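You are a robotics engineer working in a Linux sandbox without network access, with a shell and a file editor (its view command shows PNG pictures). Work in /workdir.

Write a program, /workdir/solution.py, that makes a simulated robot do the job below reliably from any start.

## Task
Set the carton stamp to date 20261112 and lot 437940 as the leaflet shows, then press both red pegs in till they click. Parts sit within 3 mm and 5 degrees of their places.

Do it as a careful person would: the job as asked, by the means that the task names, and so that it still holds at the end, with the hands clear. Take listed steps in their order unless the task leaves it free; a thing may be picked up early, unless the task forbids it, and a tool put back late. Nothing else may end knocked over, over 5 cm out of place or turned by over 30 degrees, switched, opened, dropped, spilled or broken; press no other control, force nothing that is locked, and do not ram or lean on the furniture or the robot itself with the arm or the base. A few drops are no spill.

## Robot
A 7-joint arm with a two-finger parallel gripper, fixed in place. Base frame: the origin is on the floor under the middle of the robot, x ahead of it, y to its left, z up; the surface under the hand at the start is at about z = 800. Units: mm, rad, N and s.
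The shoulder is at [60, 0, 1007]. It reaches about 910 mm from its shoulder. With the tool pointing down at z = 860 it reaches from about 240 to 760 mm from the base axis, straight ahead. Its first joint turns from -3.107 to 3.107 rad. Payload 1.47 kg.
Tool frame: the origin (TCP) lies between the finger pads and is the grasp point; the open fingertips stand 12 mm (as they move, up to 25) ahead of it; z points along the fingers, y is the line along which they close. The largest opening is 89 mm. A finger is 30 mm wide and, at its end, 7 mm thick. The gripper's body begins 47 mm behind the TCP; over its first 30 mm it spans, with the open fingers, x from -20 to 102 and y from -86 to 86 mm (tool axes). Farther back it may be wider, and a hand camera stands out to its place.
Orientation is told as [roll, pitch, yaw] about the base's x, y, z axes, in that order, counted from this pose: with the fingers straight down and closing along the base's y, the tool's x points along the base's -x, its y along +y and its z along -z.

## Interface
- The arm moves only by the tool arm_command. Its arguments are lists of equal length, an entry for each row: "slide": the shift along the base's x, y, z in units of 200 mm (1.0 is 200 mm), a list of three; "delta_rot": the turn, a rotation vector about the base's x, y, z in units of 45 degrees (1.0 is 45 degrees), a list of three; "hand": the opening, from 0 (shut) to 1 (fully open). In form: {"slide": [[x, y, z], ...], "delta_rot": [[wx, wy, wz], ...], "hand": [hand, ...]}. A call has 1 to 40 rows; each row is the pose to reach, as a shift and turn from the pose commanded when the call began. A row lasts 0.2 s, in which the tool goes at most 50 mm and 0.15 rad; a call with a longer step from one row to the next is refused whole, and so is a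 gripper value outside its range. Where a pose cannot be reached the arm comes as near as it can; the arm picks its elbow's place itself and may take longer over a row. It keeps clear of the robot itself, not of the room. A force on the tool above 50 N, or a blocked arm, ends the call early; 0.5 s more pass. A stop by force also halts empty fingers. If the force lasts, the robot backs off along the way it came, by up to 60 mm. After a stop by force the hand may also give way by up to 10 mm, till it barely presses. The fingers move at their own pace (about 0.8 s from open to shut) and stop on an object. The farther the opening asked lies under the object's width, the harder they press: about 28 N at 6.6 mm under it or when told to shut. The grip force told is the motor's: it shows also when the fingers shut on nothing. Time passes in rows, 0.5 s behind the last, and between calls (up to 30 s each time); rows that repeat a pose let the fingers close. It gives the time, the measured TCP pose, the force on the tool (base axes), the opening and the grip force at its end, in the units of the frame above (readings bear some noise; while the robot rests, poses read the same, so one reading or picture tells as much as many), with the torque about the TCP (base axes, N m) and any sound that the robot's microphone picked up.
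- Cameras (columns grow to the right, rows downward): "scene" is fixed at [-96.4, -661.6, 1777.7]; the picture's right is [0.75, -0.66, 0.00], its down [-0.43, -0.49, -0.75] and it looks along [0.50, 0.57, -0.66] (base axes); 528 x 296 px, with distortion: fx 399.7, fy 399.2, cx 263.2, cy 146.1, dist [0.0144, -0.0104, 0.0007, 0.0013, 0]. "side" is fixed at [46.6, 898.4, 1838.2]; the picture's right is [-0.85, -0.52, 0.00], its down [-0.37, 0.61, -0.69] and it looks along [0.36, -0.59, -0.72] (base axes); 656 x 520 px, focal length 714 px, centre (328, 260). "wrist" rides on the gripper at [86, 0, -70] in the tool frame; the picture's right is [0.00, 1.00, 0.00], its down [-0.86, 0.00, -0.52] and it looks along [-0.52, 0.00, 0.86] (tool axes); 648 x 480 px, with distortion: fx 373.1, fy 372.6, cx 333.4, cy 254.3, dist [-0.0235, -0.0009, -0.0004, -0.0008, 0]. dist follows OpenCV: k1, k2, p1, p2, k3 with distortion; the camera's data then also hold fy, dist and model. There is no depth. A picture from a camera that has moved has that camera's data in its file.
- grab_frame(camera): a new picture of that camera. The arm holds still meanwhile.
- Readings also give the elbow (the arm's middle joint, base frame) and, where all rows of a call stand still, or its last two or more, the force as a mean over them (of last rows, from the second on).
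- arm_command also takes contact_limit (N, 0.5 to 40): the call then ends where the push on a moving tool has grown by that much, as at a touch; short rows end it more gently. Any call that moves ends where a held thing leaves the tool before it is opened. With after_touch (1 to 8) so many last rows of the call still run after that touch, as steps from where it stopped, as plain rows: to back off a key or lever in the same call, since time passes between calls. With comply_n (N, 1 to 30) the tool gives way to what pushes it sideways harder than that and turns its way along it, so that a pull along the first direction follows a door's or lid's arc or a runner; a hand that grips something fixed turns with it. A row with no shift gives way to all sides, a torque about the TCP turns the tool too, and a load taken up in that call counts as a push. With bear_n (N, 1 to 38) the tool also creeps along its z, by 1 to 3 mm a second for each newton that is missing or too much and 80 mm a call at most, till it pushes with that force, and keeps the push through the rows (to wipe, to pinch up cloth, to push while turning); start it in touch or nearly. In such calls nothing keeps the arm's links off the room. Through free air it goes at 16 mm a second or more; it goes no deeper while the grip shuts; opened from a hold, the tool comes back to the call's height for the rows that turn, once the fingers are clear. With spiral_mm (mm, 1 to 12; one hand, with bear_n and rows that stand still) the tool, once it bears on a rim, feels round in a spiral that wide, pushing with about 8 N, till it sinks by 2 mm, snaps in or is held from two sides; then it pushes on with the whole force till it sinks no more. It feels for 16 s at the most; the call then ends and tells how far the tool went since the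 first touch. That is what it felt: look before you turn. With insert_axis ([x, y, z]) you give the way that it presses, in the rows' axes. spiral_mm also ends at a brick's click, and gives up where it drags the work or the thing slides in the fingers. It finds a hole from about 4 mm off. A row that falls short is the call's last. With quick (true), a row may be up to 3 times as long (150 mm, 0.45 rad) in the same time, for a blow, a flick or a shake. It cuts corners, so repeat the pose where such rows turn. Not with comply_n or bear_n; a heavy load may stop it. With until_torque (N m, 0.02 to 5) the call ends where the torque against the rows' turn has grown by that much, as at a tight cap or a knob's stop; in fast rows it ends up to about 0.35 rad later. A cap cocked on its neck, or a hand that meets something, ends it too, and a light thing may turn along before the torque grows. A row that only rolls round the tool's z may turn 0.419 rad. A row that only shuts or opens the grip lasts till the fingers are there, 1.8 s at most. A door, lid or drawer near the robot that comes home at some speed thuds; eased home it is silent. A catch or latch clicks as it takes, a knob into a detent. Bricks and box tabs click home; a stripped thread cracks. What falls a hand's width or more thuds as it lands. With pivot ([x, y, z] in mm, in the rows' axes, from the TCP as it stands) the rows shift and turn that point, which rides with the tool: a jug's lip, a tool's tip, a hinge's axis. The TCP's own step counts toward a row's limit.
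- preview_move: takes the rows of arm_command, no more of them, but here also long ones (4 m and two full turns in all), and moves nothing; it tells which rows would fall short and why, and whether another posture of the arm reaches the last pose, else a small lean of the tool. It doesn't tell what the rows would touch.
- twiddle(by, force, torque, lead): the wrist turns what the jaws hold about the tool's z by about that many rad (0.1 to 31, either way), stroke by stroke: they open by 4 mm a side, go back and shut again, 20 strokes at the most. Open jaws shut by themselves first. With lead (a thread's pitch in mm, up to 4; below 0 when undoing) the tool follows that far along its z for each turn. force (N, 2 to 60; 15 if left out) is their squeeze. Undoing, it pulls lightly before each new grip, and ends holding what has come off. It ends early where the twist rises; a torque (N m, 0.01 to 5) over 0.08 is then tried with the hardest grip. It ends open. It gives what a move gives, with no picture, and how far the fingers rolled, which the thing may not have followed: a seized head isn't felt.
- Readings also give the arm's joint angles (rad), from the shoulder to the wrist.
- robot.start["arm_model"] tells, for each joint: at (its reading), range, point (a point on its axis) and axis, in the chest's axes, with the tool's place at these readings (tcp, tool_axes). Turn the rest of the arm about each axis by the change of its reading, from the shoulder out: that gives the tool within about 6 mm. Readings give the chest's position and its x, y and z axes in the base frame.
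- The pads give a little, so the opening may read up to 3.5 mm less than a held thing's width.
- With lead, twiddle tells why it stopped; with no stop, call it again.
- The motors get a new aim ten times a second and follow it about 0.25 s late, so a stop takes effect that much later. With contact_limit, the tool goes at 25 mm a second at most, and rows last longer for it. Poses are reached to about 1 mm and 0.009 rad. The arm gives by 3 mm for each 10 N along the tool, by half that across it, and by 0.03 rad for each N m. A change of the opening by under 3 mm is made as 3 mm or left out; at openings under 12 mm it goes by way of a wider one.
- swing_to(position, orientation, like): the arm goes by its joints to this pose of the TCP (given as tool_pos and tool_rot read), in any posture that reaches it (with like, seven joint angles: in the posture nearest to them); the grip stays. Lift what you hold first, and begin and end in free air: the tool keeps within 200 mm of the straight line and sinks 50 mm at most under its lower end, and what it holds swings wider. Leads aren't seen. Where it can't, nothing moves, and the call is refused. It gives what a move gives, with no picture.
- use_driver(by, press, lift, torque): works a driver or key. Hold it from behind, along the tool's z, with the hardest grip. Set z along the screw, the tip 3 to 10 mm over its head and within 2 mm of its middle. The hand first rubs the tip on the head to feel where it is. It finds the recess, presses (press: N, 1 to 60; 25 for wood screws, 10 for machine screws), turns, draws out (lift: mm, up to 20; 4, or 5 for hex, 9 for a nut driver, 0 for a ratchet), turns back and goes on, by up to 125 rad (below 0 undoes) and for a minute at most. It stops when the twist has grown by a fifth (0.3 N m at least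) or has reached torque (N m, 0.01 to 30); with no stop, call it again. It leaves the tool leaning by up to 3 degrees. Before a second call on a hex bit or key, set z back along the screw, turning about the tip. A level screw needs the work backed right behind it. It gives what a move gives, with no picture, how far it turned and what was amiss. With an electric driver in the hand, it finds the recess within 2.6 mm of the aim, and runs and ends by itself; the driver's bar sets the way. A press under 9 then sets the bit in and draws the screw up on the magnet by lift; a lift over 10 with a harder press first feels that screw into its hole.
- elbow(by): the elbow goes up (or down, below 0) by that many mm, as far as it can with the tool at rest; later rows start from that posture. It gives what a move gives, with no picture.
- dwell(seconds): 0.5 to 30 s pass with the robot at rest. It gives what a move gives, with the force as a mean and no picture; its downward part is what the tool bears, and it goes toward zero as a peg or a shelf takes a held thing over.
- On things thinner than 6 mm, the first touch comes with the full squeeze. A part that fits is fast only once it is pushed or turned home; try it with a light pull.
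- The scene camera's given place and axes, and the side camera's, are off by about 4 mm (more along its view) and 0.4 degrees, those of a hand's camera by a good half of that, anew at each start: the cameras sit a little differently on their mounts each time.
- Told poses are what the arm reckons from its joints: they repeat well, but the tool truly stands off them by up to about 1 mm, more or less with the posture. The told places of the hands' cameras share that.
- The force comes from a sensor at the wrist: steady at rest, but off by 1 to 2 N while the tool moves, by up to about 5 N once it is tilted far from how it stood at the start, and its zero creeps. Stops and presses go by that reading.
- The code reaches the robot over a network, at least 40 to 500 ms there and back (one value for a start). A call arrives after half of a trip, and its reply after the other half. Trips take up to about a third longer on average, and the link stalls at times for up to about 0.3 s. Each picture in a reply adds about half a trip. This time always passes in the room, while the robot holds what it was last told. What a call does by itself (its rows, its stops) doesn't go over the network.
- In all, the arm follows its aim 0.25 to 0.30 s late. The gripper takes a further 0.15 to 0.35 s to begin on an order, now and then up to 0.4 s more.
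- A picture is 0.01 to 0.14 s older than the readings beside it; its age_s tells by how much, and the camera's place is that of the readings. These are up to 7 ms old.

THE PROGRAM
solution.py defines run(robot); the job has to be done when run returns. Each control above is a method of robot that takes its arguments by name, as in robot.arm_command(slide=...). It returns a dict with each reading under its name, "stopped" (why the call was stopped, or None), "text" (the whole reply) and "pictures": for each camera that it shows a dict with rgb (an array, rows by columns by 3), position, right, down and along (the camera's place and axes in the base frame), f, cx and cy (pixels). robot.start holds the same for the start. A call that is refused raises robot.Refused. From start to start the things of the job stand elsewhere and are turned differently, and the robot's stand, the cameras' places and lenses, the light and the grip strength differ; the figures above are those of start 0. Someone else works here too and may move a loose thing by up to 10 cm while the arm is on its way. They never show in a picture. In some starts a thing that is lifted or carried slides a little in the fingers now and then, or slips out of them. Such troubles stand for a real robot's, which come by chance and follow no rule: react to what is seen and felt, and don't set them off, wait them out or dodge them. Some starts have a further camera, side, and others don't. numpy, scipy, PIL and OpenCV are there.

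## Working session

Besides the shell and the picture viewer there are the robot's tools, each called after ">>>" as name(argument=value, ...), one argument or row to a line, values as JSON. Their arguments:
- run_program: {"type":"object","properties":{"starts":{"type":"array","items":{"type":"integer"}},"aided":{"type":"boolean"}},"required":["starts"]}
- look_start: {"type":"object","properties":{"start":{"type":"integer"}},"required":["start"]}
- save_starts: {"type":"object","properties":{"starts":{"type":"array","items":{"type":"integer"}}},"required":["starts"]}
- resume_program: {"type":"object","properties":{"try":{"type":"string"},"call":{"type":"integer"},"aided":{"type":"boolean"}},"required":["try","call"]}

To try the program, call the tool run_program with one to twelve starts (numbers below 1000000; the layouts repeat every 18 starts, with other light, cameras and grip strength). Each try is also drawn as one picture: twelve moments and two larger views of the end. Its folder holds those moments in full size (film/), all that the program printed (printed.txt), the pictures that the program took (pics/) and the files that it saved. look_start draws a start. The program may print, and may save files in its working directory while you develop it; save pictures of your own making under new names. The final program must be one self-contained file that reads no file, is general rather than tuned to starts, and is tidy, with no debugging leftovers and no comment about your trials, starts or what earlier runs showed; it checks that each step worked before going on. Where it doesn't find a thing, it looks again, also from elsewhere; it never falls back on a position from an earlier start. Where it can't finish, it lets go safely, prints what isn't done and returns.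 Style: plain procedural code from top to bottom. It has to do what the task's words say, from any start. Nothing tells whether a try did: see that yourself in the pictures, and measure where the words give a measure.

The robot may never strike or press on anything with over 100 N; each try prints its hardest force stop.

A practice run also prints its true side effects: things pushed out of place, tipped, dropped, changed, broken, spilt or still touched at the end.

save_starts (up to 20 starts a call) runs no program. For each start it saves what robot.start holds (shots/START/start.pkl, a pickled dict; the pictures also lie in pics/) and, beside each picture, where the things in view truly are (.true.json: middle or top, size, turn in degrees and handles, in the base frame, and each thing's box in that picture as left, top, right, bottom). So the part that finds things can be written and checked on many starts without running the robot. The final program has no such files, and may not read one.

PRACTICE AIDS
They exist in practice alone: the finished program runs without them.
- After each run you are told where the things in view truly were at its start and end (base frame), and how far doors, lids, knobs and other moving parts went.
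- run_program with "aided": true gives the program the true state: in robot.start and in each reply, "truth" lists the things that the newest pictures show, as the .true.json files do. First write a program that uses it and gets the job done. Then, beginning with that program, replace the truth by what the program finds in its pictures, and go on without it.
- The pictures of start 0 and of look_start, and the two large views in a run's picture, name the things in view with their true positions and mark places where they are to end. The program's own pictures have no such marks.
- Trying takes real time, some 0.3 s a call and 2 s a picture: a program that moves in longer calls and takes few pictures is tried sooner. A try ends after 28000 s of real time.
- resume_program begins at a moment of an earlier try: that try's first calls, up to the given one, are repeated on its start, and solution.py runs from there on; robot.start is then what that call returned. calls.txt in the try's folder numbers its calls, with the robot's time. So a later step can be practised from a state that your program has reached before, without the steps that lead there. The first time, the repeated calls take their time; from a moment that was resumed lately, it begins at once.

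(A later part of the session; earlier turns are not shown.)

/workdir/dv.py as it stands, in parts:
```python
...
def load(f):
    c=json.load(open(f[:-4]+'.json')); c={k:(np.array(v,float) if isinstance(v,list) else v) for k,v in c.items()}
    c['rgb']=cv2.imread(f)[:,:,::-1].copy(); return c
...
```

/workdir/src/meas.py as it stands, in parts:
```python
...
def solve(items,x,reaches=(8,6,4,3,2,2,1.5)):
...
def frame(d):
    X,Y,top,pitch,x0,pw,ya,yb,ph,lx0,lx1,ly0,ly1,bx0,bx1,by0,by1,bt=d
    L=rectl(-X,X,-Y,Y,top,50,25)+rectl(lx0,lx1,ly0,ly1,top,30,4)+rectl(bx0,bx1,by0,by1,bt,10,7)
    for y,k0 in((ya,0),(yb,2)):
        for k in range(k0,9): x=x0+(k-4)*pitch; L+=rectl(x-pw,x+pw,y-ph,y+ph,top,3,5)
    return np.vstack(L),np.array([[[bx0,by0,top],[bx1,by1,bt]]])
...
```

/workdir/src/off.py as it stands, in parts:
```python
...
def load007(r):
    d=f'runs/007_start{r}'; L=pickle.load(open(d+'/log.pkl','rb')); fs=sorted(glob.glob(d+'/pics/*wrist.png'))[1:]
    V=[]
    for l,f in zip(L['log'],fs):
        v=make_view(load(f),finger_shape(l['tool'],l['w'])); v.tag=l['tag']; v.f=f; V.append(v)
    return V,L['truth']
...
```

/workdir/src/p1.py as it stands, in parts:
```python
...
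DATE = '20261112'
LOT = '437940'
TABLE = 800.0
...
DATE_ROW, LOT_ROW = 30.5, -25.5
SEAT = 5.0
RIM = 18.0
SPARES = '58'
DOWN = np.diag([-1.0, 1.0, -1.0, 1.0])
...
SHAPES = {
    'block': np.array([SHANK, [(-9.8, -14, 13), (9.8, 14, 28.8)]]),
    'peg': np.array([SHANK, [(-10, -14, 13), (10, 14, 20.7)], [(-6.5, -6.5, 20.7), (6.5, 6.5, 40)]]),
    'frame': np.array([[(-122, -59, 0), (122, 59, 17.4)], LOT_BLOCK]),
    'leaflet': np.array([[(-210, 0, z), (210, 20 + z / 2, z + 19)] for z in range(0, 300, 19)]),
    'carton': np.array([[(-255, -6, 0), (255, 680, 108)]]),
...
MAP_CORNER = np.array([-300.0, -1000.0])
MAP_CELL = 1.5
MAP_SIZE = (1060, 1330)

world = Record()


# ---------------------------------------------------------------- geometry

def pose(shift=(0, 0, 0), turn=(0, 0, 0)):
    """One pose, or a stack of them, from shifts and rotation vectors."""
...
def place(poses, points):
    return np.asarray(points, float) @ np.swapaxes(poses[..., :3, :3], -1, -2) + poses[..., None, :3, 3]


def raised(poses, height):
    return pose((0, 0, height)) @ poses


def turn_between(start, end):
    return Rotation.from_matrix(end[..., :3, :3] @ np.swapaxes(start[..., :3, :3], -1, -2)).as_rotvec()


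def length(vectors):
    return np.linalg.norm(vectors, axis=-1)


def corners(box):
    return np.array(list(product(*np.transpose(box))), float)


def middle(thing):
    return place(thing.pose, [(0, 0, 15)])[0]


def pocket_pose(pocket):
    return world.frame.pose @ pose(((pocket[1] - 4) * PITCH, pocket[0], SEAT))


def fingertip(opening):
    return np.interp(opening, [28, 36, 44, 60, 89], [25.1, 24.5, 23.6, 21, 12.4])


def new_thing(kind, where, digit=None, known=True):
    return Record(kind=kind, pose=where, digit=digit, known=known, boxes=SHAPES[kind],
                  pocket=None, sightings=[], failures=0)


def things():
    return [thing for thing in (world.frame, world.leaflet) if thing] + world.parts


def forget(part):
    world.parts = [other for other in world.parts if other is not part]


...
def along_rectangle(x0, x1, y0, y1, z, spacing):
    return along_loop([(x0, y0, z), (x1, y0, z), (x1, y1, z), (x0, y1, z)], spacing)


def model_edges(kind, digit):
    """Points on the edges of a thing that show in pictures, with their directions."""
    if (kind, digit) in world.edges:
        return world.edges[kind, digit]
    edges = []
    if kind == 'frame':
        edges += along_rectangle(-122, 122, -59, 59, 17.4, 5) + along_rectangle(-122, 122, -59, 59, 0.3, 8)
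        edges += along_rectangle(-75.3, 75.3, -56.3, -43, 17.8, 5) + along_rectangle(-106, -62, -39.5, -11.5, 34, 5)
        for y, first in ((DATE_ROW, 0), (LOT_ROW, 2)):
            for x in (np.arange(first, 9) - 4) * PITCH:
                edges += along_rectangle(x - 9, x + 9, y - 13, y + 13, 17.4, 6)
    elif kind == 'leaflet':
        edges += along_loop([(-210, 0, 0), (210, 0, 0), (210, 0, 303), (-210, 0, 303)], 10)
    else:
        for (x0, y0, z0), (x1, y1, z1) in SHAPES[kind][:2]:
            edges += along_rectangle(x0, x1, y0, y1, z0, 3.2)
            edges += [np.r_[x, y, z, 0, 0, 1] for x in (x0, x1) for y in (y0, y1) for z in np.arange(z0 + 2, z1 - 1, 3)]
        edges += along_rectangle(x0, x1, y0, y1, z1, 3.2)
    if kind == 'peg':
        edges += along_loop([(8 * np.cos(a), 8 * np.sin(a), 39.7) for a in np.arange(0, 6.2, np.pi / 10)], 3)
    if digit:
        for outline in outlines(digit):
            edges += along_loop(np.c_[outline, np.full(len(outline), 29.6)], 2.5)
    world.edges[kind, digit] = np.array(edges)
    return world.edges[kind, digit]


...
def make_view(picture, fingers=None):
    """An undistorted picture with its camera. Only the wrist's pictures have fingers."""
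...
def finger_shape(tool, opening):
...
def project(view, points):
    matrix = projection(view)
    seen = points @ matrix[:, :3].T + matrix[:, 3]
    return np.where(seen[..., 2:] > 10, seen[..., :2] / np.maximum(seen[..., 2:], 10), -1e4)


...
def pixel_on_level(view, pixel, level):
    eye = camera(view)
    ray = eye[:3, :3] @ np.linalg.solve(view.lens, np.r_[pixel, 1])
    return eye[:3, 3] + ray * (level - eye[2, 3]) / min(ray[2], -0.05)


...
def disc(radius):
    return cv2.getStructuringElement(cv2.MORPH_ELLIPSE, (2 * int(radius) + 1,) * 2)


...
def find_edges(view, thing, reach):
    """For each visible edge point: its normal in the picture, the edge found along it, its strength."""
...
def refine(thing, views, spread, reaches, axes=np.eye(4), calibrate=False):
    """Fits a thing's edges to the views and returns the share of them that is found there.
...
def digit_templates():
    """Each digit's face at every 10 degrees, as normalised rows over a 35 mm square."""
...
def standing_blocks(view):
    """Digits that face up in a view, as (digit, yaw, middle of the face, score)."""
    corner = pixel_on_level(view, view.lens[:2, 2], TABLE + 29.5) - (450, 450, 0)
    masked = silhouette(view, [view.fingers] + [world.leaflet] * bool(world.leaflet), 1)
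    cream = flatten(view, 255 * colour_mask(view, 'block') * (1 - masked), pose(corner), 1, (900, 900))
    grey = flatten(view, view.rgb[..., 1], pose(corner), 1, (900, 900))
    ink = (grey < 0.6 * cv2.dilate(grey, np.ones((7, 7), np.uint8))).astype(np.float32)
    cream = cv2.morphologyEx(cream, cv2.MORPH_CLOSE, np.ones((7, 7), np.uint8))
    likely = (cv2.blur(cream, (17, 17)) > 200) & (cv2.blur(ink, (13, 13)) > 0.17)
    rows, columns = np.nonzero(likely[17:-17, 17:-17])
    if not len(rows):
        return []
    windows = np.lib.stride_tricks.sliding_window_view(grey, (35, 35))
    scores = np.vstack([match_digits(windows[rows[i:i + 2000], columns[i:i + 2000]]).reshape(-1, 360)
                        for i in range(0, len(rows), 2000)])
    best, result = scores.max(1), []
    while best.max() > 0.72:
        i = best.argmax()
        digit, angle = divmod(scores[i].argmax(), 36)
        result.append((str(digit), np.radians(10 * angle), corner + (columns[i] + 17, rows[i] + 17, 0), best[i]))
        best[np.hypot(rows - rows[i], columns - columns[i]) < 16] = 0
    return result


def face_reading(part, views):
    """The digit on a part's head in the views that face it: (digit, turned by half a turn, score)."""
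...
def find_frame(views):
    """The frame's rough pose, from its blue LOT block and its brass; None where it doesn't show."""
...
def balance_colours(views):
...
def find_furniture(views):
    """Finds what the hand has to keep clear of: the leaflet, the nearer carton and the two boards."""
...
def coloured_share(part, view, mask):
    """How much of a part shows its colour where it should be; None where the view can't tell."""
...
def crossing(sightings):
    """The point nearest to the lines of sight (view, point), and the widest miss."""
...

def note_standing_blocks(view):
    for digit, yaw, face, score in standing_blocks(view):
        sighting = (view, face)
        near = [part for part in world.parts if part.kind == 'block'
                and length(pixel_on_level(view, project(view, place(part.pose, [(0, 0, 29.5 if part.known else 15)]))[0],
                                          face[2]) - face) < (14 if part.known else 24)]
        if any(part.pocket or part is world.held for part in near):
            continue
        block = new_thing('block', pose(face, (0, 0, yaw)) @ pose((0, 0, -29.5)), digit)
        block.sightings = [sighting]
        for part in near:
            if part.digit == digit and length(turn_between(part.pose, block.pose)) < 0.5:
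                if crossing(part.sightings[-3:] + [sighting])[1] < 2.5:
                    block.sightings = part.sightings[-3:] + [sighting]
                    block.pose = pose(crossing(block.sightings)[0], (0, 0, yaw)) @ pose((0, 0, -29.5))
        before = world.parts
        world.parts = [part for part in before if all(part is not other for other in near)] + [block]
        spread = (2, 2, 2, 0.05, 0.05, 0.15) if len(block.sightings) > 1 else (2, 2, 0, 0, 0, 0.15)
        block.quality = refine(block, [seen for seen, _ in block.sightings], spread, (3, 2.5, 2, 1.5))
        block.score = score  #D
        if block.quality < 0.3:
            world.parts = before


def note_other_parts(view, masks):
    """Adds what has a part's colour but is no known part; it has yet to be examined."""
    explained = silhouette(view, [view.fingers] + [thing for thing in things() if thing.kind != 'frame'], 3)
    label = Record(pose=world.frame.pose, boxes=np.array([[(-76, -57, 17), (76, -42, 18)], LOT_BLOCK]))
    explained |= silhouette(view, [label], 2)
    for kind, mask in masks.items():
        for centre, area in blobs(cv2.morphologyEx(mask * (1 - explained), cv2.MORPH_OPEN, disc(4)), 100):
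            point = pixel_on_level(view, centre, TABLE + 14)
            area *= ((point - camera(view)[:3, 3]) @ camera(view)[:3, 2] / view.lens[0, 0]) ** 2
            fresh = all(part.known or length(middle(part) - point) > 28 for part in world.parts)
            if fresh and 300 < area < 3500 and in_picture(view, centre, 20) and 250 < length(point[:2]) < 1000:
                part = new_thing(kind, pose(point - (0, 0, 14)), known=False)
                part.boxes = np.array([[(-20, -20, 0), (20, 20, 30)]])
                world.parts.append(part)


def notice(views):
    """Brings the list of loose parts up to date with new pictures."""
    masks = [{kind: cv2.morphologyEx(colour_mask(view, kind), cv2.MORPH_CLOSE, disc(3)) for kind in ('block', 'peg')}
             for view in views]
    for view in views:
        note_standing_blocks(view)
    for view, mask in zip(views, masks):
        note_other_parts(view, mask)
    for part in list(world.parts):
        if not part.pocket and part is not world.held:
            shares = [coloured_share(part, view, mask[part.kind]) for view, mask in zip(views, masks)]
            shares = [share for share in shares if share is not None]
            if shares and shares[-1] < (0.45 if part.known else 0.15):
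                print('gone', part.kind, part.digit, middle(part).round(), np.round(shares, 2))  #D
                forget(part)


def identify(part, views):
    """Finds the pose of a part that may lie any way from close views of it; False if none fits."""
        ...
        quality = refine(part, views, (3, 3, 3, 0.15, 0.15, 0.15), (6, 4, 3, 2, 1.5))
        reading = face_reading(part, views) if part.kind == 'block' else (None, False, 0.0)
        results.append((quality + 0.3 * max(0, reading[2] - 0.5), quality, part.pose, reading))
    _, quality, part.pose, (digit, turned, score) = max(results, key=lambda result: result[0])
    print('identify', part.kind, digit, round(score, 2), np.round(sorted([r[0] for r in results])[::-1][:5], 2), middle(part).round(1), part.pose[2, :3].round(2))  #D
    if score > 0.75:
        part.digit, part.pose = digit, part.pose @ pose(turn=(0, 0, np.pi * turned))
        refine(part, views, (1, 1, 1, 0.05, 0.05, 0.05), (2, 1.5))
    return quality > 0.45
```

View /workdir/view/b.png

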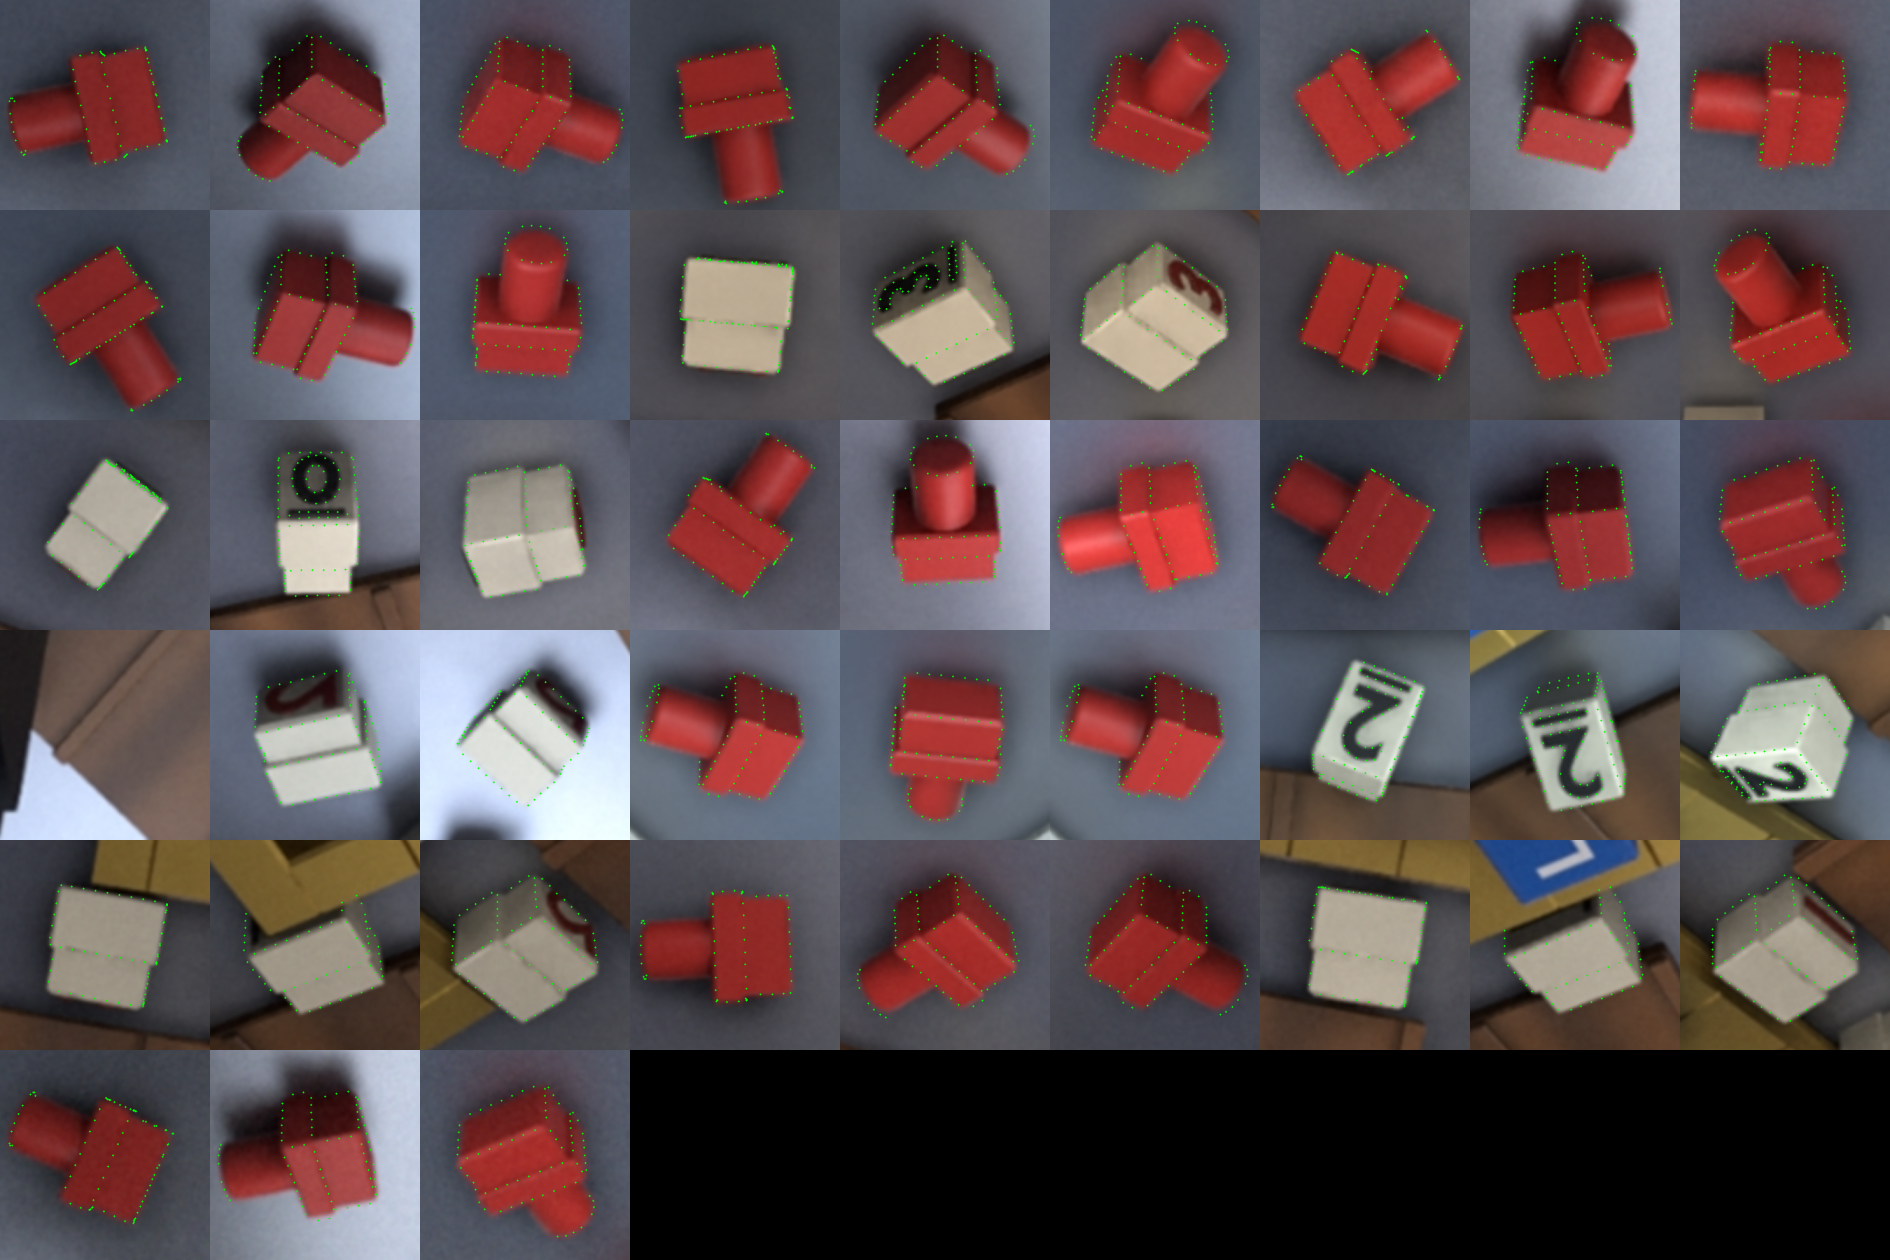

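```bash
cd /workdir && python3 - <<'E'
s=open('src/p1.py').read()
s=s.replace("(8 * np.cos(a), 8 * np.sin(a), 39.7)","(7.5 * np.cos(a), 7.5 * np.sin(a), 39.4)")
s=s.replace("""def new_thing(kind, where, digit=None, known=True):
    return Record(kind=kind, pose=where, digit=digit, known=known, boxes=SHAPES[kind],
                  pocket=None, sightings=[], failures=0)
""","""def lean(poses):
    \"\"\"The angle between a pose's z and straight up.\"\"\"
    return np.arccos(np.clip(poses[..., 2, 2], -1, 1))


def new_thing(kind, where, digit=None):
    return Record(kind=kind, pose=where, digit=digit, boxes=SHAPES[kind], known=True, sure=True,
                  pocket=None, sightings=[], failures=0)


def doubt(part, point):
    \"\"\"Keeps no more of a part than that it lies about at a point.\"\"\"
    part.pose, part.boxes = pose(point - (0, 0, 15)), np.array([[(-19, -19, 0), (19, 19, 31)]])
    part.known, part.sure, part.digit, part.pocket = False, False, None, None
""")
s=s.replace("""def forget(part):""","""def loose_parts():
    return [part for part in world.parts if not part.pocket and part is not world.held]


def forget(part):""")
a=s.index("def note_standing_blocks"); b=s.index("def note_other_parts")
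s=s[:a]+'''def fit_share(thing, view):
    \"\"\"How well a thing fits a view where it is thought to be; it is left there.\"\"\"
    before = thing.pose
    share = refine(thing, [view], (1, 1, 0, 0, 0, 0.03), (3, 2, 1.5))
    thing.pose = before
    return share


def note_standing_blocks(view):
    for digit, yaw, face in standing_blocks(view):
        tops = [place(part.pose, [(0, 0, 29.5 if part.known else 15)])[0] for part in world.parts]
        near = [part for part, top in zip(world.parts, tops) if part.kind == 'block'
                and length(pixel_on_level(view, project(view, top), face[2]) - face) < (14 if part.known else 24)]
        if any(part.pocket or part is world.held or part.sure and lean(part.pose) > 0.1 and fit_share(part, view) > 0.6
               for part in near):
            continue
        block = new_thing('block', pose(face, (0, 0, yaw)) @ pose((0, 0, -29.5)), digit)
        block.sightings = [(view, face)]
        same = [part for part in near if part.digit == digit and length(turn_between(part.pose, block.pose)) < 0.5]
        if same:
            top, miss = crossing(same[0].sightings[-3:] + block.sightings)
            if miss < 2.5:
                block.sightings = same[0].sightings[-3:] + block.sightings
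                block.pose = pose(top, (0, 0, yaw)) @ pose((0, 0, -29.5))
        others = [part for part in world.parts if all(part is not other for other in near)]
        before, world.parts = world.parts, others + [block]
        spread = (2, 2, 2, 0.05, 0.05, 0.15) if len(block.sightings) > 1 else (2, 2, 0, 0, 0, 0.15)
        share = refine(block, [seen for seen, _ in block.sightings], spread, (3, 2.5, 2, 1.5))
        block.sure = share > 0.68 and lean(block.pose) < 0.09
        block.share = share  #D
        if share < 0.4:
            world.parts = before
        elif same:
            vars(same[0]).update(vars(block), failures=same[0].failures)
            world.parts = others + same[:1]


'''+s[b:]
s=s.replace("as (digit, yaw, middle of the face, score)","as (digit, yaw, middle of the face)").replace("corner + (columns[i] + 17, rows[i] + 17, 0), best[i]))","corner + (columns[i] + 17, rows[i] + 17, 0)))")
s=s.replace("""                part = new_thing(kind, pose(point - (0, 0, 14)), known=False)
                part.boxes = np.array([[(-20, -20, 0), (20, 20, 30)]])
                world.parts.append(part)
""","""                world.parts.append(new_thing(kind, None))
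                doubt(world.parts[-1], point)
""")
s=s.replace("""    for part in list(world.parts):
        if not part.pocket and part is not world.held:
            shares = [coloured_share(part, view, mask[part.kind]) for view, mask in zip(views, masks)]
            shares = [share for share in shares if share is not None]
            if shares and shares[-1] < (0.45 if part.known else 0.15):
                print('gone', part.kind, part.digit, middle(part).round(), np.round(shares, 2))  #D
                forget(part)
""","""    for part in loose_parts():
        shares = [coloured_share(part, view, mask[part.kind]) for view, mask in zip(views, masks)]
        shares = [share for share in shares if share is not None]
        if shares and np.mean(shares[-2:]) < (0.35 if part.known else 0.15):
            print('gone', part.kind, part.digit, middle(part).round(), np.round(shares, 2))  #D
            forget(part)
""")
s=s.replace("    return quality > 0.45\n","    part.sure = quality > 0.42\n    return part.sure\n")
s=s.replace("""world = Record()
""","""world = Record()


class Stuck(Exception):
    \"\"\"The job can't go on.\"\"\"
""")
open('src/p1.py','w').write(s)
E
cat > src/p2.py <<'E'


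# ---------------------------------------------------------------- the arm

def read_arm_model(start):
    model, chest = start['arm_model'], np.array(start['chest position'])
    axes = np.array(model['axis'])
    world.arm = Record(at=np.array(model['at']), axes=axes / length(axes)[:, None], points=model['point'] + chest,
                       tool=pose(model['tcp'] + chest, Rotation.from_matrix(np.transpose(model['tool_axes'])).as_rotvec()))
    world.shoulder = world.arm.points[0]


def forward(joints):
    """Tool poses for rows of joint angles, with the joints' axes and points."""
    arm, moved = world.arm, np.tile(np.eye(4), (len(joints), 1, 1))
    axes, points = [], []
    for angles, at, axis, point in zip(joints.T, arm.at, arm.axes, arm.points):
        axes.append(moved[:, :3, :3] @ axis)
        points.append(place(moved, [point])[:, 0])
        moved = moved @ pose(point, np.outer(angles - at, axis)) @ pose(-point)
    return moved @ arm.tool, np.stack(axes, 1), np.stack(points, 1)


def inverse(tools):
    """Joint angles with the elbow up for tool poses, and which poses are within easy reach."""
    tools = np.reshape(tools, (-1, 4, 4))
    wrist = tools[:, :3, 3] - 200 * tools[:, :3, 2] - world.shoulder
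    joints = np.tile([0, 0.4, 0, 1.5, 0, 1.1, 0], (len(tools), 1))
    joints[:, 0] = np.arctan2(wrist[:, 1], wrist[:, 0])
    joints[:, 6] = joints[:, 0] - np.arctan2(tools[:, 1, 1], tools[:, 0, 1]) - np.pi / 2
    free = [0, 1, 3, 4, 5, 6]
    for _ in range(14):
        reached, axes, points = forward(joints)
        miss = np.c_[tools[:, :3, 3] - reached[:, :3, 3], 200 * turn_between(reached, tools)]
        slopes = np.concatenate([np.cross(axes, reached[:, None, :3, 3] - points), 200 * axes], 2)[:, free]
        step = np.linalg.solve(slopes @ slopes.transpose(0, 2, 1) + 40 * np.eye(6), slopes @ miss[..., None])[..., 0]
        joints[:, free] += step / np.maximum(1, abs(step).max(1, keepdims=True) / 0.6)
        joints[:, :6] = np.clip(joints[:, :6], [-2.5, -1, 0, 0.3, -2.2, 0.1], [2.5, 1.9, 0, 2.7, 2.2, 2.6])
    joints[:, 6] = (joints[:, 6] + np.pi) % (2 * np.pi) - np.pi
    stretch = length(points[:, 5] - points[:, 0])
    return joints, (length(miss) < 1) & (stretch < 641) & (joints[:, 5] > 0.3) & (abs(joints[:, 6]) < 2.7)


def within_reach(tools, hover):
    """Like inverse, but the poses also have to be reached from straight above."""
    tools = np.reshape(tools, (-1, 4, 4))
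    joints, easy = inverse(np.vstack([tools, raised(tools, hover)]))
    return joints[:len(tools)], easy[:len(tools)] & easy[len(tools):]


def note(reply):
    world.reply = reply
    world.tool = pose(reply['tool_pos'], Rotation.from_euler('xyz', reply['tool_rot']).as_rotvec()) @ DOWN
    if world.held:
        world.held.pose = world.tool @ world.grip


def look():
    view = make_view(world.robot.grab_frame(camera='wrist')['pictures']['wrist'])
    world.tool = view.pose @ np.linalg.inv(world.mount)
    view.fingers = finger_shape(world.tool, world.reply['grip_width'])
    if world.held:
        world.held.pose = world.tool @ world.grip
    world.looks += 1  #D
    return view


def between(start, end, step):
    """Poses from after start to end, at most step mm and 0.14 rad apart."""
    shift, turn = end[:3, 3] - start[:3, 3], turn_between(start, end)
    count = int(max(length(shift) / step, length(turn) / 0.14)) + 1
    shares = np.arange(1, count + 1)[:, None] / count
    return list(pose(start[:3, 3] + shares * shift, shares * turn) @ pose(-start[:3, 3]) @ start)


def follow(way, step=40, **options):
    """Moves along straight lines through the poses; False if the tool was stopped or fell short."""
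    base = world.tool
    rows = np.array([row for start, end in zip([base] + list(way), way) for row in between(start, end, step)])
    for first in range(0, len(rows), 40):
        part = rows[first:first + 40]
        note(world.robot.arm_command(slide=((part[:, :3, 3] - base[:3, 3]) / 200).tolist(),
                                     delta_rot=(turn_between(base, part) / (np.pi / 4)).tolist(),
                                     hand=[world.opening / 89] * len(part), **options))
        base = part[-1]
        if world.reply['stopped'] or length(world.tool[:3, 3] - base[:3, 3]) > 5:
            log('SHORT', world.reply['stopped'], (world.tool[:3, 3] - base[:3, 3]).round(1), world.reply['force'], world.reply['joint angles'])  #D
            return False
    return True


def settle(goal):
    """Takes out what the tool still stands off a pose."""
    for _ in range(2):
        if length(world.tool[:2, 3] - goal[:2, 3]) > 0.4 or length(turn_between(world.tool, goal)) > 0.012:
            follow([goal])


def set_opening(opening):
    world.opening = opening
    note(world.robot.arm_command(slide=[[0, 0, 0]], delta_rot=[[0, 0, 0]], hand=[opening / 89]))


# ---------------------------------------------------------------- keeping clear

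def to_cells(points):
    return np.round((points[..., :2] - MAP_CORNER) / MAP_CELL).astype(np.int32)


def height_map(without=None, grow=0):
    """The top of everything on the table but one thing; of the frame only the LOT block is left out."""
    heights = np.full(MAP_SIZE[::-1], TABLE + 2, np.float32)
    solids = [place(thing.pose, corners(box + [[-0.8], [0.8]])) for thing in world.furniture + things()
              for box in (thing.boxes if thing is not without else thing.boxes[:thing.kind == 'frame'])]
    for points in sorted(solids, key=lambda points: points[:, 2].max()):
        cv2.fillConvexPoly(heights, cv2.convexHull(to_cells(points)), float(points[:, 2].max()))
    return cv2.dilate(heights, disc(grow / MAP_CELL))


def surface_points(box, spacing):
    grid = np.array(list(product(*[np.linspace(low, high, int((high - low) / spacing) + 2) for low, high in zip(*box)])))
    return grid[((grid == box[0]) | (grid == box[1])).any(1)]


def hand_points(opening):
    """Points on the fingers, the gripper's body, its camera and the wrist, in the tool's frame."""
    opening = round(opening)
    if opening not in world.hands:
        spread = 52 + opening / 2
        body = np.array([[(-25, -spread, -80), (25, spread, -45)], [(-25, -54, -150), (40, 54, -45)],
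                         [(-60, -20, -121), (-25, 20, -78)], [(40, -19, -101), (111, 19, -63)],
                         [(-42, -42, -190), (42, 42, -150)], [(-62, -62, -310), (62, 62, -190)]], float)
        world.hands[opening] = np.vstack([surface_points(box, 5) for box in finger_shape(None, opening).boxes]
                                         + [surface_points(box, 11) for box in body[:4]]
                                         + [surface_points(box, 22) for box in body[4:]])
    return world.hands[opening]


def clearance(tools, points, heights):
    """The least height of the tool's points over what is under them."""
    points = place(tools, points)
    cells = to_cells(points).clip(0, np.array(MAP_SIZE) - 1)
    return (points[..., 2] - heights[cells[..., 1], cells[..., 0]]).min()


def withdrawn(tool, level):
    """The pose raised to a level, and drawn toward the robot as far as its reach asks."""
    if level <= tool[2, 3]:
        return tool
    inward = (world.shoulder - tool[:3, 3]) * (1, 1, 0)
    options = pose(np.outer(np.arange(0, 200, 10), inward / length(inward))) @ raised(tool, level - tool[2, 3])
    return options[inverse(options)[1].argmax()]


def joint_way(start, end):
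    return forward(np.linspace(start, end, int(abs(end - start).max() / 0.03) + 2))[0]


def travel(goal):
    """Goes to a pose in free air, as high over the table as the way needs; False if it isn't reached.

    The empty hand swings, which also sets the elbow right; a held part is carried low and slowly.
    """
    heights = height_map(world.held, 12)
    points = hand_points(max(world.opening, world.reply['grip_width']))
    if world.held:
        points = np.vstack([points] + [place(world.grip, surface_points(box, 8)) for box in world.held.boxes])
    lowest = min(world.tool[2, 3], goal[2, 3])
    for lift in (0, 15, 35, 60, 90, 130, 180, 240, 310):
        start, end = withdrawn(world.tool, lowest + lift), withdrawn(goal, lowest + lift)
        joints = inverse([start, end])[0]
        if world.held:
            way = joint_way(*joints)
            way[:, 2, 3] = np.linspace(start[2, 3], end[2, 3], len(way))
            if clearance(way, points, heights) > 6:
                gaps = np.maximum(length(np.diff(way[:, :3, 3], axis=0)) / 28,
                                  length(turn_between(way[:-1], way[1:])) / 0.135).cumsum()
                marks = np.searchsorted(gaps, np.arange(0.8, gaps[-1], 0.8))
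                return follow([start] * (start is not world.tool) + list(way[marks]) + [end, goal], 35)
        elif start is world.tool or clearance(joint_way(*joints), points, heights) > 8:
            if start is not world.tool:
                follow([start])
            if clearance(joint_way(np.array(world.reply['joint angles']), joints[1]), points, heights) > 8:
                turn = Rotation.from_matrix((end @ DOWN)[:3, :3]).as_euler('xyz')
                note(world.robot.swing_to(position=end[:3, 3].tolist(), orientation=turn.tolist(), like=joints[1].tolist()))
                if world.reply['stopped'] or length(world.tool[:3, 3] - end[:3, 3]) > 6:
                    log('SWING SHORT', world.reply['text'])  #D
                    return False
                return end is goal or follow([goal])
    log('NO WAY', world.tool[:3, 3].round(), goal[:3, 3].round())  #D
    return False


# ---------------------------------------------------------------- planning grasps

def all_grasps(kind):
    """Ways to hold a thing by its head: the tool's pose in the thing's frame, the width, a cost."""
    if kind in world.grasps:
        return world.grasps[kind]
    head = SHAPES[kind][1]
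    size = head[1] - head[0]
    filling = head[0] + size * list(product(np.arange(0.05, 1, 0.1), repeat=3))
    grasps = []
    for quarter, angle in product(range(4), np.radians(np.arange(-180, 180, 10))):
        aimed = pose(head.mean(0), (0, 0, quarter * np.pi / 2)) @ pose(turn=(0, angle, 0)) @ DOWN
        local = place(np.linalg.inv(aimed), filling)
        width, face = size[1 - quarter % 2], size[2] * size[quarter % 2]
        for side, depth in product((0, -4.5, 4.5, -9, 9), (-3.5, -1, 1.3, 3.5, 6, 9)):
            area = face * np.mean((abs(local[:, 0] - side) < 14) & (local[:, 2] < depth))
            if area > min(100, 0.55 * face):
                cost = 2 * max(0, 1 - area / min(face, 230)) + 0.015 * abs(side)
                grasps.append(Record(pose=aimed @ pose((side, 0, depth - fingertip(width))), width=width,
                                     lengthwise=quarter % 2 == 0, cost=cost))
    world.grasps[kind] = grasps
    return grasps


def usable_grasps(thing):
    """The grasps that the hand can take a thing with where it is, each with its opening and cost."""
    grasps = all_grasps(thing.kind)
    tools = thing.pose @ np.array([grasp.pose for grasp in grasps])
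    upper = np.nonzero((lean(tools @ DOWN) < 1.12) & (abs(tools[:, 2, 1]) < 0.7))[0]
    joints, easy = within_reach(tools[upper], HOVER)
    tight, roomy = height_map(thing), height_map(thing, 3)
    usable = []
    for index, angles in zip(upper[easy], joints[easy]):
        grasp, tool = grasps[index], tools[index]
        cost = grasp.cost + 1.5 * lean(tool @ DOWN) + 0.08 * abs(angles[6] - world.reply['joint angles'][6])
        cost += max(0, abs(angles[6]) - 2.3)
        for gap, heights, extra in ((13, roomy, 0), (9, roomy, 0.4), (7, tight, 1.2)):
            if clearance(tool, hand_points(grasp.width + gap), heights) > 0.5:
                usable.append(Record(**{**vars(grasp), 'cost': cost + extra}, opening=grasp.width + gap))
                break
    return usable


def choose(thing, grasps, targets, target_costs, seen_from=0):
    """The cheapest pair of a grasp and a target pose where the hand can let go; None if there is none."""
    if not len(grasps) or not len(targets):
        return None
    tools = targets[:, None] @ np.array([grasp.pose for grasp in grasps])
    leans = lean(tools @ DOWN)
    costs = np.array(target_costs)[:, None] + [grasp.cost for grasp in grasps] + 1.5 * leans
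    costs += seen_from * (tools[..., :3, 0] @ world.frame.pose[:3, 0] < 0)
    rows, columns = np.nonzero((leans < 1.12) & (abs(tools[..., 2, 1]) < 0.3))
    order = np.argsort(costs[rows, columns])
    heights = height_map(thing)
    for first in range(0, min(len(order), 20000), 250):
        chunk = order[first:first + 250]
        for index in chunk[within_reach(tools[rows[chunk], columns[chunk]], HOVER)[1]]:
            grasp, target = grasps[columns[index]], targets[rows[index]]
            if clearance(target @ grasp.pose, hand_points(grasp.width + RELEASE), heights) > 0.3:
                return Record(grasp=grasp, target=target)
    return None


def pocket_targets(part, pocket):
    """The poses in which a part may sit in a pocket: a peg fits either way round."""
    return pocket_pose(pocket) @ pose(turn=[(0, 0, 0), (0, 0, np.pi)][:1 + (part.kind == 'peg')])


def resting_places(part):
    """Poses on the bare table for a part, with costs: upright, else lying with its head toward the robot."""
    bare = (height_map(part) < TABLE + 3).astype(np.uint8)
    room = cv2.distanceTransform(bare, cv2.DIST_L2, 5) * MAP_CELL
    spots = []
    for spot in np.array(list(product(np.arange(-100, 800, 30.0), np.arange(-700, 700, 30.0)))):
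        reach, free = length(spot - world.shoulder[:2]), room[tuple(to_cells(spot)[::-1])]
        if 350 < reach < 670 and free > 40 and cv2.pointPolygonTest(world.worktop, spot.tolist(), False) > 0:
            way = length(spot - middle(part)[:2]) + length(spot - world.frame.pose[:2, 3])
            spots.append((way / 700 + abs(reach - 510) / 300 + max(0, 75 - free) / 35, *spot))
    targets, costs = [], []
    for cost, x, y in sorted(spots)[:16]:
        for yaw in np.arange(0, 6.2, np.pi / 6):
            targets.append(pose((x, y, TABLE), (0, 0, yaw)))
            costs.append(cost + 0.2 * length(turn_between(targets[-1], world.frame.pose)))
        if lean(part.pose) > 0.8:
            bearing = np.arctan2(y - world.shoulder[1], x - world.shoulder[0])
            for yaw, quarter in product((0, -0.6, 0.6), range(4)):
                height = part.boxes[1, 1, quarter % 2]
                targets.append(pose((x, y, TABLE + height), (0, 0, bearing + yaw)) @ pose(turn=(0, -np.pi / 2, 0))
                               @ pose((0, 0, -15), (0, 0, quarter * np.pi / 2)))
                costs.append(cost + 10 + abs(yaw))
    return np.array(targets), costs


def viewpoints(target, distance, count):
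    """Tool poses whose camera sees a point past the fingers, from as many sides as can be reached."""
    options = [(heading, tilt, spin, far) for heading in np.arange(0, 6.2, np.pi / 6) for tilt in (0.2, 0.5, 0.8)
               for spin in (0, np.pi / 2, -np.pi / 2, np.pi) for far in (distance, distance * 1.35)]
    eyes = np.array([pose(target, (0, 0, heading)) @ pose(turn=(0, tilt, 0)) @ pose((0, 0, far), (0, 0, spin))
                     @ pose(turn=(np.pi - 0.15, 0, 0)) for heading, tilt, spin, far in options])
    tools = eyes @ np.linalg.inv(world.mount)
    joints, easy = inverse(tools)
    heights, points = height_map(world.held, 15), hand_points(45)
    easy &= lean(tools @ DOWN) < 0.9
    easy[easy] = [clearance(tool, points, heights) > 45 for tool in tools[easy]]
    merit = np.array([-0.3 * (far > distance) + 0.1 * tilt for _, tilt, _, far in options])
    sights = (eyes[:, :3, 3] - target) / length(eyes[:, :3, 3] - target)[:, None]
    apart, last, chosen = -1.5 * np.arccos(sights[:, 2]), np.array(world.reply['joint angles']), []
    while easy.any() and len(chosen) < count:
        best = np.where(easy, apart + merit - 0.08 * abs(joints - last).max(1), -99).argmax()
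        angles = length(sights - sights[best]) + 0.12 * length(turn_between(eyes[best], eyes))
        apart, last = np.minimum(apart, angles) if chosen else angles, joints[best]
        easy[best] = False
        chosen.append(tools[best])
    return chosen
E
cat > src/p3.py <<'E'


# ---------------------------------------------------------------- looking round

def views_of(target, distance, count):
    return [look() for tool in viewpoints(target, distance, count) if travel(tool)]


def overview(bearing, offset):
    """Pictures of a sector of the table, taken from high up along a near and a far arc."""
    spin = np.pi / 2 * np.sign(world.reply['joint angles'][6] or 1)
    near = [(420 + offset, 0.12, turn) for turn in (-0.66, -0.22, 0.22, 0.66)]
    far = [(600 + offset, 0.3, turn) for turn in (0.76, 0.38, 0, -0.38, -0.76)]
    views = []
    for reach, tilt, turn in near + far:
        eye = (pose(world.shoulder * (1, 1, 0), (0, 0, bearing + turn)) @ pose((reach, 0, TABLE + 370), (0, -tilt, 0))
               @ pose(turn=(0, 0, spin - np.pi / 2)) @ pose(turn=(np.pi, 0, 0)))
        tool = eye @ np.linalg.inv(world.mount)
        if inverse(tool)[1][0] and travel(tool):
            views.append(look())
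    return views


def bearing_of(where):
    return np.arctan2(where[1, 3] - world.shoulder[1], where[0, 3] - world.shoulder[0])


def survey():
    """Finds the frame, the furniture and the parts, and learns how the wrist camera sits."""
    fixed = [make_view(picture) for name, picture in world.robot.start['pictures'].items() if name != 'wrist']
    guess = find_frame(fixed)
    set_opening(14)
    for bearing in ([bearing_of(guess)] if guess is not None else []) + [0.2, 1.2, -0.8]:
        views = overview(bearing, 0)
        found = find_frame(views)
        if found is not None:
            break
    else:
        raise Stuck('the stamp frame was not found')
    if abs(bearing_of(found) - bearing) > 0.25:
        views = overview(bearing_of(found), 0)
    world.frame = new_thing('frame', found)
    balance_colours(views)
    refine(world.frame, views, (5, 5, 0, 0, 0, 0.03), (9, 7, 5, 4, 3, 2), calibrate=True)
    find_furniture(views)
    close = views_of(middle(world.frame), 235, 4)
    share = refine(world.frame, views + close, (3, 3, 0, 0, 0, 0.02), (7, 5, 4, 3, 2, 1.5), calibrate=True)
    log('frame', world.frame.pose[:2, 3].round(1), round(share, 2), world.camera_error[:3, 3].round(1), world.cream.round(2))  #D
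    notice(views + close)
    feet = [middle(part) for part in world.parts if part.known] + list(place(world.frame.pose, corners(SHAPES['frame'][0])))
    world.worktop = cv2.convexHull(np.float32(feet)[:, :2].copy())
    log('parts', ' '.join(f"{p.digit or p.kind}{'' if p.sure else '?'}" for p in world.parts))  #D


def move_seated_parts():
    for part in world.parts:
        if part.pocket:
            part.pose = world.frame.pose @ part.seat


def track_frame(view, spread=(2, 2, 0, 0, 0, 0.02)):
    """Follows the frame in a view; False if it isn't where it was, True also if little of it shows."""
    before = world.frame.pose
    if len(find_edges(view, world.frame, 2)[0]) < 110:
        return True
    share = refine(world.frame, [view], spread, (8, 5, 3, 2, 1.5))
    world.frame_share = share  #D
    if share < 0.42:
        log('frame lost', round(share, 2))  #D
        world.frame.pose = before
        return False
    move_seated_parts()
    return True


def find_frame_again():
    for attempt in range(3):
        views = overview(bearing_of(world.frame.pose), 0) if attempt else views_of(middle(world.frame), 330, 3)
        found = find_frame(views)
        if found is not None:
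            world.frame.pose = found
            move_seated_parts()
            if refine(world.frame, views, (5, 5, 0, 0, 0, 0.03), (9, 7, 5, 4, 3, 2, 1.5)) > 0.42:
                move_seated_parts()
                notice(views)
                return
    raise Stuck('the stamp frame was not found again')


def observe(views):
    """Takes in new views; False if the frame had to be looked for, which moves the arm."""
    if all([track_frame(view) for view in views]):
        notice(views)
        return True
    find_frame_again()
    return False


def examine(part):
    """Looks at a part from several sides to learn how it lies; drops it from the list if it is none."""
    point = middle(part)
    views = views_of(point, 200, 4)
    if not identify(part, views):
        log('not identified', part.kind, point.round())  #D
        forget(part)
    world.parts = [other for other in world.parts
                   if other is part or other.known or length(middle(other) - middle(part)) > 24]
    observe(views)


def find_part(kind, digit):
    """A loose part that is, or may turn out to be, the one wanted; looks for it where none is known."""
    def distance(part):
        return length(middle(part) - middle(world.frame))

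    searches = [(0, 0), (0.2, -40), (-0.2, 30), (1.0, 0), (-1.0, 0)]
    for _ in range(40):
        loose = sorted([part for part in loose_parts() if part.kind == kind],
                       key=lambda part: (part.failures, not part.sure, lean(part.pose) > 0.5, distance(part)))
        wanted = [part for part in loose if part.known and part.digit == digit]
        unread = [part for part in loose if part.known and part.digit is None]
        vague = [part for part in loose if not part.known]
        nearby = [part for part in vague if distance(part) < 330]
        part = (wanted or nearby or unread or vague or [None])[0]
        if part and part.sure:
            return part
        if part:
            examine(part)
        elif searches:
            log('SEARCH', kind, digit)  #D
            turn, offset = searches.pop(0)
            set_opening(14)
            observe(overview(bearing_of(world.frame.pose) + turn, offset))
        else:
            break
    raise Stuck(f'no {kind} {digit or ""} was found')


# ---------------------------------------------------------------- handling parts

def still_holding():
    """Whether the part is in the fingers; if it has fallen, looks where it went."""
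    if world.reply['grip_width'] > 14:
        return True
    log('LOST', world.held.digit, world.tool[:3, 3].round(), world.reply['stopped'])  #D
    point = middle(world.held) * (1, 1, 0) + (0, 0, TABLE + 15)
    forget(world.held)
    world.held = None
    world.opening = 14
    follow([withdrawn(world.tool, max(world.tool[2, 3] + 20, TABLE + 120))])
    observe(views_of(point, 290, 3))
    return False


def take(thing, grasp):
    """Checks a thing from above, goes down round it and grips it; False if that didn't work."""
    if not travel(raised(thing.pose @ grasp.pose, HOVER)):
        return False
    view = look()
    if not observe([view]) or all(thing is not other for other in things()) or not thing.sure:
        log('changed')  #D
        return False
    if thing is not world.frame:
        before = thing.pose  #D
        share = refine(thing, [view], (2, 2, 0, 0, 0, 0.08), (6, 4, 3, 2, 1.5))
        log('take', thing.digit or thing.kind, round(share, 2), (thing.pose[:3, 3] - before[:3, 3]).round(1), 'z', thing.pose[2, 3].round(1), 'lean', round(np.degrees(lean(thing.pose @ grasp.pose @ DOWN))), 'open', round(grasp.opening))  #D
        if share < 0.4:
            doubt(thing, middle(thing))
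            return False
    tool = thing.pose @ grasp.pose
    if clearance(tool, hand_points(grasp.opening), height_map(thing)) < -0.7:
        log('no room')  #D
        return False
    world.opening = grasp.opening
    above = raised(tool, 30)
    follow([raised(tool, world.tool[2, 3] - tool[2, 3]), above], 20)
    settle(above)
    if follow([tool], 5, contact_limit=7):
        set_opening(0)
        if abs(world.reply['grip_width'] - grasp.width + 0.7) < 2.2:
            return True
        log('bad width', world.reply['grip_width'])  #D
        set_opening(grasp.opening)
    follow([raised(world.tool, HOVER)], 15)
    if thing is not world.frame:
        doubt(thing, middle(thing))
    return False


def pick_up(part, grasp):
    if not take(part, grasp):
        return False
    world.held, world.grip, part.sightings = part, np.linalg.inv(grasp.pose), []
    follow([raised(world.tool, 12), raised(world.tool, HOVER)], 15)
    return still_holding()


def measure_grip(view):
    """Fits how the part sits in the fingers, also if it has slid or turned; False if no fit is good."""
    part, fits = world.held, []
    pivot = pose(middle(part)) @ pose(-world.tool[:3, 3]) @ world.tool
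    relative = np.linalg.inv(pivot) @ part.pose
    guesses = [(0, 0, 0)] + list(product((0, -4, 4), (0, 4, -4), (0, -0.2, 0.2, -0.45, 0.45)))[1:]
    for across, along, angle in guesses:
        part.pose = pivot @ pose((across, 0, along), (0, angle, 0)) @ relative
        fits.append((refine(part, [view], (1.5, 0.7, 1, 0.015, 0.06, 0.015), (8, 5, 3, 2, 1.5), world.tool), part.pose))
        if fits[0][0] > 0.6:
            break
    share, part.pose = max(fits, key=lambda fit: fit[0])
    change = np.linalg.inv(pivot) @ part.pose @ np.linalg.inv(relative)  #D
    log('grip', round(share, 2), len(fits), change[:3, 3].round(1), np.degrees(turn_between(np.eye(4), change)).round(1))  #D
    if share > 0.4:
        world.grip = np.linalg.inv(world.tool) @ part.pose
    part.pose = world.tool @ world.grip
    return share > 0.4


def let_go():
    world.held = None
    set_opening(world.reply['grip_width'] + RELEASE)
    follow([raised(world.tool, 15), withdrawn(world.tool, world.tool[2, 3] + HOVER)], 15)


def present_grasp():
    return [Record(pose=np.linalg.inv(world.grip), width=world.reply['grip_width'], cost=0)]


def set_down(part, target=None):
    """Puts the held part on the bare table, upright if it can."""
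    for attempt in range(4):
        if target is None:
            plan = choose(part, present_grasp(), *resting_places(part))
            if not plan:
                break
            target = plan.target
        arrived = travel(raised(target @ np.linalg.inv(world.grip), HOVER))
        if not still_holding():
            return
        view = look()
        measured = measure_grip(view)
        notice([view])
        tool = target @ np.linalg.inv(world.grip)
        heights = height_map(part)
        free = clearance(target, surface_points(part.boxes[1], 5), heights) > -4
        if arrived and free and clearance(tool, hand_points(world.reply['grip_width'] + RELEASE), heights) > -1.5:
            follow([raised(tool, HOVER - 5), raised(tool, 8 if measured else 20)], 15)
            follow([raised(tool, -2 if measured else -12)], 2, contact_limit=3)
            log('down', (world.tool[:3, 3] - tool[:3, 3]).round(1), world.reply['force'], 'lean', round(np.degrees(lean(tool @ DOWN))), round(np.degrees(lean(target))))  #D
            if not still_holding():
                return
            let_go()
            part.pose = raised(part.pose, target[2, 3] - part.pose[2, 3])
            if not measured or part.kind == 'block' and not part.digit:
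                doubt(part, middle(part))
            return
        target = None
    raise Stuck('no free place was found to put a part down')


def sits_in(part, pocket, views, proud=0.0):
    """Whether the views show the part in its pocket, square and no higher than it may stand."""
    expected = part.pose
    share = refine(part, views, (1, 1, 1.5, 0.03, 0.03, 0.05), (6, 4, 3, 2, 1.5))
    offset = place(np.linalg.inv(pocket_pose(pocket)), [middle(part)])[0] - (0, 0, 15)
    turned = length(turn_between(expected, part.pose))
    log('sits', round(share, 2), offset.round(1), round(np.degrees(turned), 1))  #D
    return share > 0.4 and length(offset[:2]) < 2.2 and -2.5 < offset[2] < 2.5 + proud and turned < 0.08


def insert(part, pocket):
    """Sets the held part into its pocket; where that fails, it is put on the table."""
    proud = PEG_TRAVEL * (part.kind == 'peg')
    for attempt in range(5):
        targets = pocket_targets(part, pocket)
        plan = choose(part, present_grasp(), raised(targets, 3), [0] * len(targets))
        if not plan:
            log('no insertion')  #D
            break
        seat = np.linalg.inv(world.frame.pose) @ raised(plan.target, -3)
        arrived = travel(raised(world.frame.pose @ seat @ np.linalg.inv(world.grip), HOVER - SEAT))
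        if not still_holding():
            return False
        view = look()
        if not measure_grip(view):
            break
        before = world.frame.pose
        if not track_frame(view, (2, 2, 1, 0.003, 0.003, 0.02)):
            find_frame_again()
            if not world.held or not still_holding():
                return False
            continue
        log('frame', round(world.frame_share, 2), (world.frame.pose[:3, 3] - before[:3, 3]).round(1))  #D
        tool = world.frame.pose @ seat @ np.linalg.inv(world.grip)
        world.frame.pose = levelled(world.frame.pose)
        if not arrived or clearance(raised(tool, proud / 2), hand_points(28 + RELEASE), height_map(part)) < -2.5:
            log('no room in')  #D
            continue
        above = raised(tool, RIM - SEAT + 4)
        follow([raised(tool, world.tool[2, 3] - tool[2, 3]), above], 15)
        settle(above)
        follow([raised(tool, -1.5)], 2.5, contact_limit=10 + 4 * attempt)
        gap = world.tool[2, 3] - tool[2, 3]
        log('in', pocket, (world.tool[:3, 3] - tool[:3, 3]).round(1), world.reply['force'], world.reply['stopped'], 'lean', round(np.degrees(lean(tool @ DOWN))), extra_text())  #D
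        if not still_holding():
            return False
        if gap < 3 + proud:
            let_go()
            part.pocket, part.seat = pocket, raised(seat, max(0, gap) * (proud > 0))
            view = look()
            found = observe([view])
            move_seated_parts()
            if not found or sits_in(part, pocket, [view], proud) or check_again(part, pocket, proud):
                move_seated_parts()
                return True
            doubt(part, middle(part))
            return False
        follow([raised(world.tool, 15), raised(tool, HOVER - SEAT)], 10)
    if still_holding():
        set_down(part)
    return False


def check_again(part, pocket, proud):
    views = views_of(middle(part), 210, 3)
    observe(views)
    move_seated_parts()
    return sits_in(part, pocket, views, proud)


def levelled(where):
    return pose(where[:3, 3] * (1, 1, 0) + (0, 0, TABLE), (0, 0, np.arctan2(where[1, 0], where[0, 0])))


def pockets_in_reach(shift, pockets):
    grasps = pose((0, 0, 22), [(0, angle, 0) for angle in np.radians(np.arange(-30, 31, 10))]) @ DOWN @ pose((0, 0, -25))
    grasps = np.vstack([grasps, pose(turn=(0, 0, np.pi)) @ grasps])
    tools = pose(shift) @ np.array([pocket_pose(pocket) for pocket in pockets])[:, None] @ grasps
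    return within_reach(tools, HOVER)[1].reshape(len(pockets), -1).any(1).all()


def draw_frame_near(pockets):
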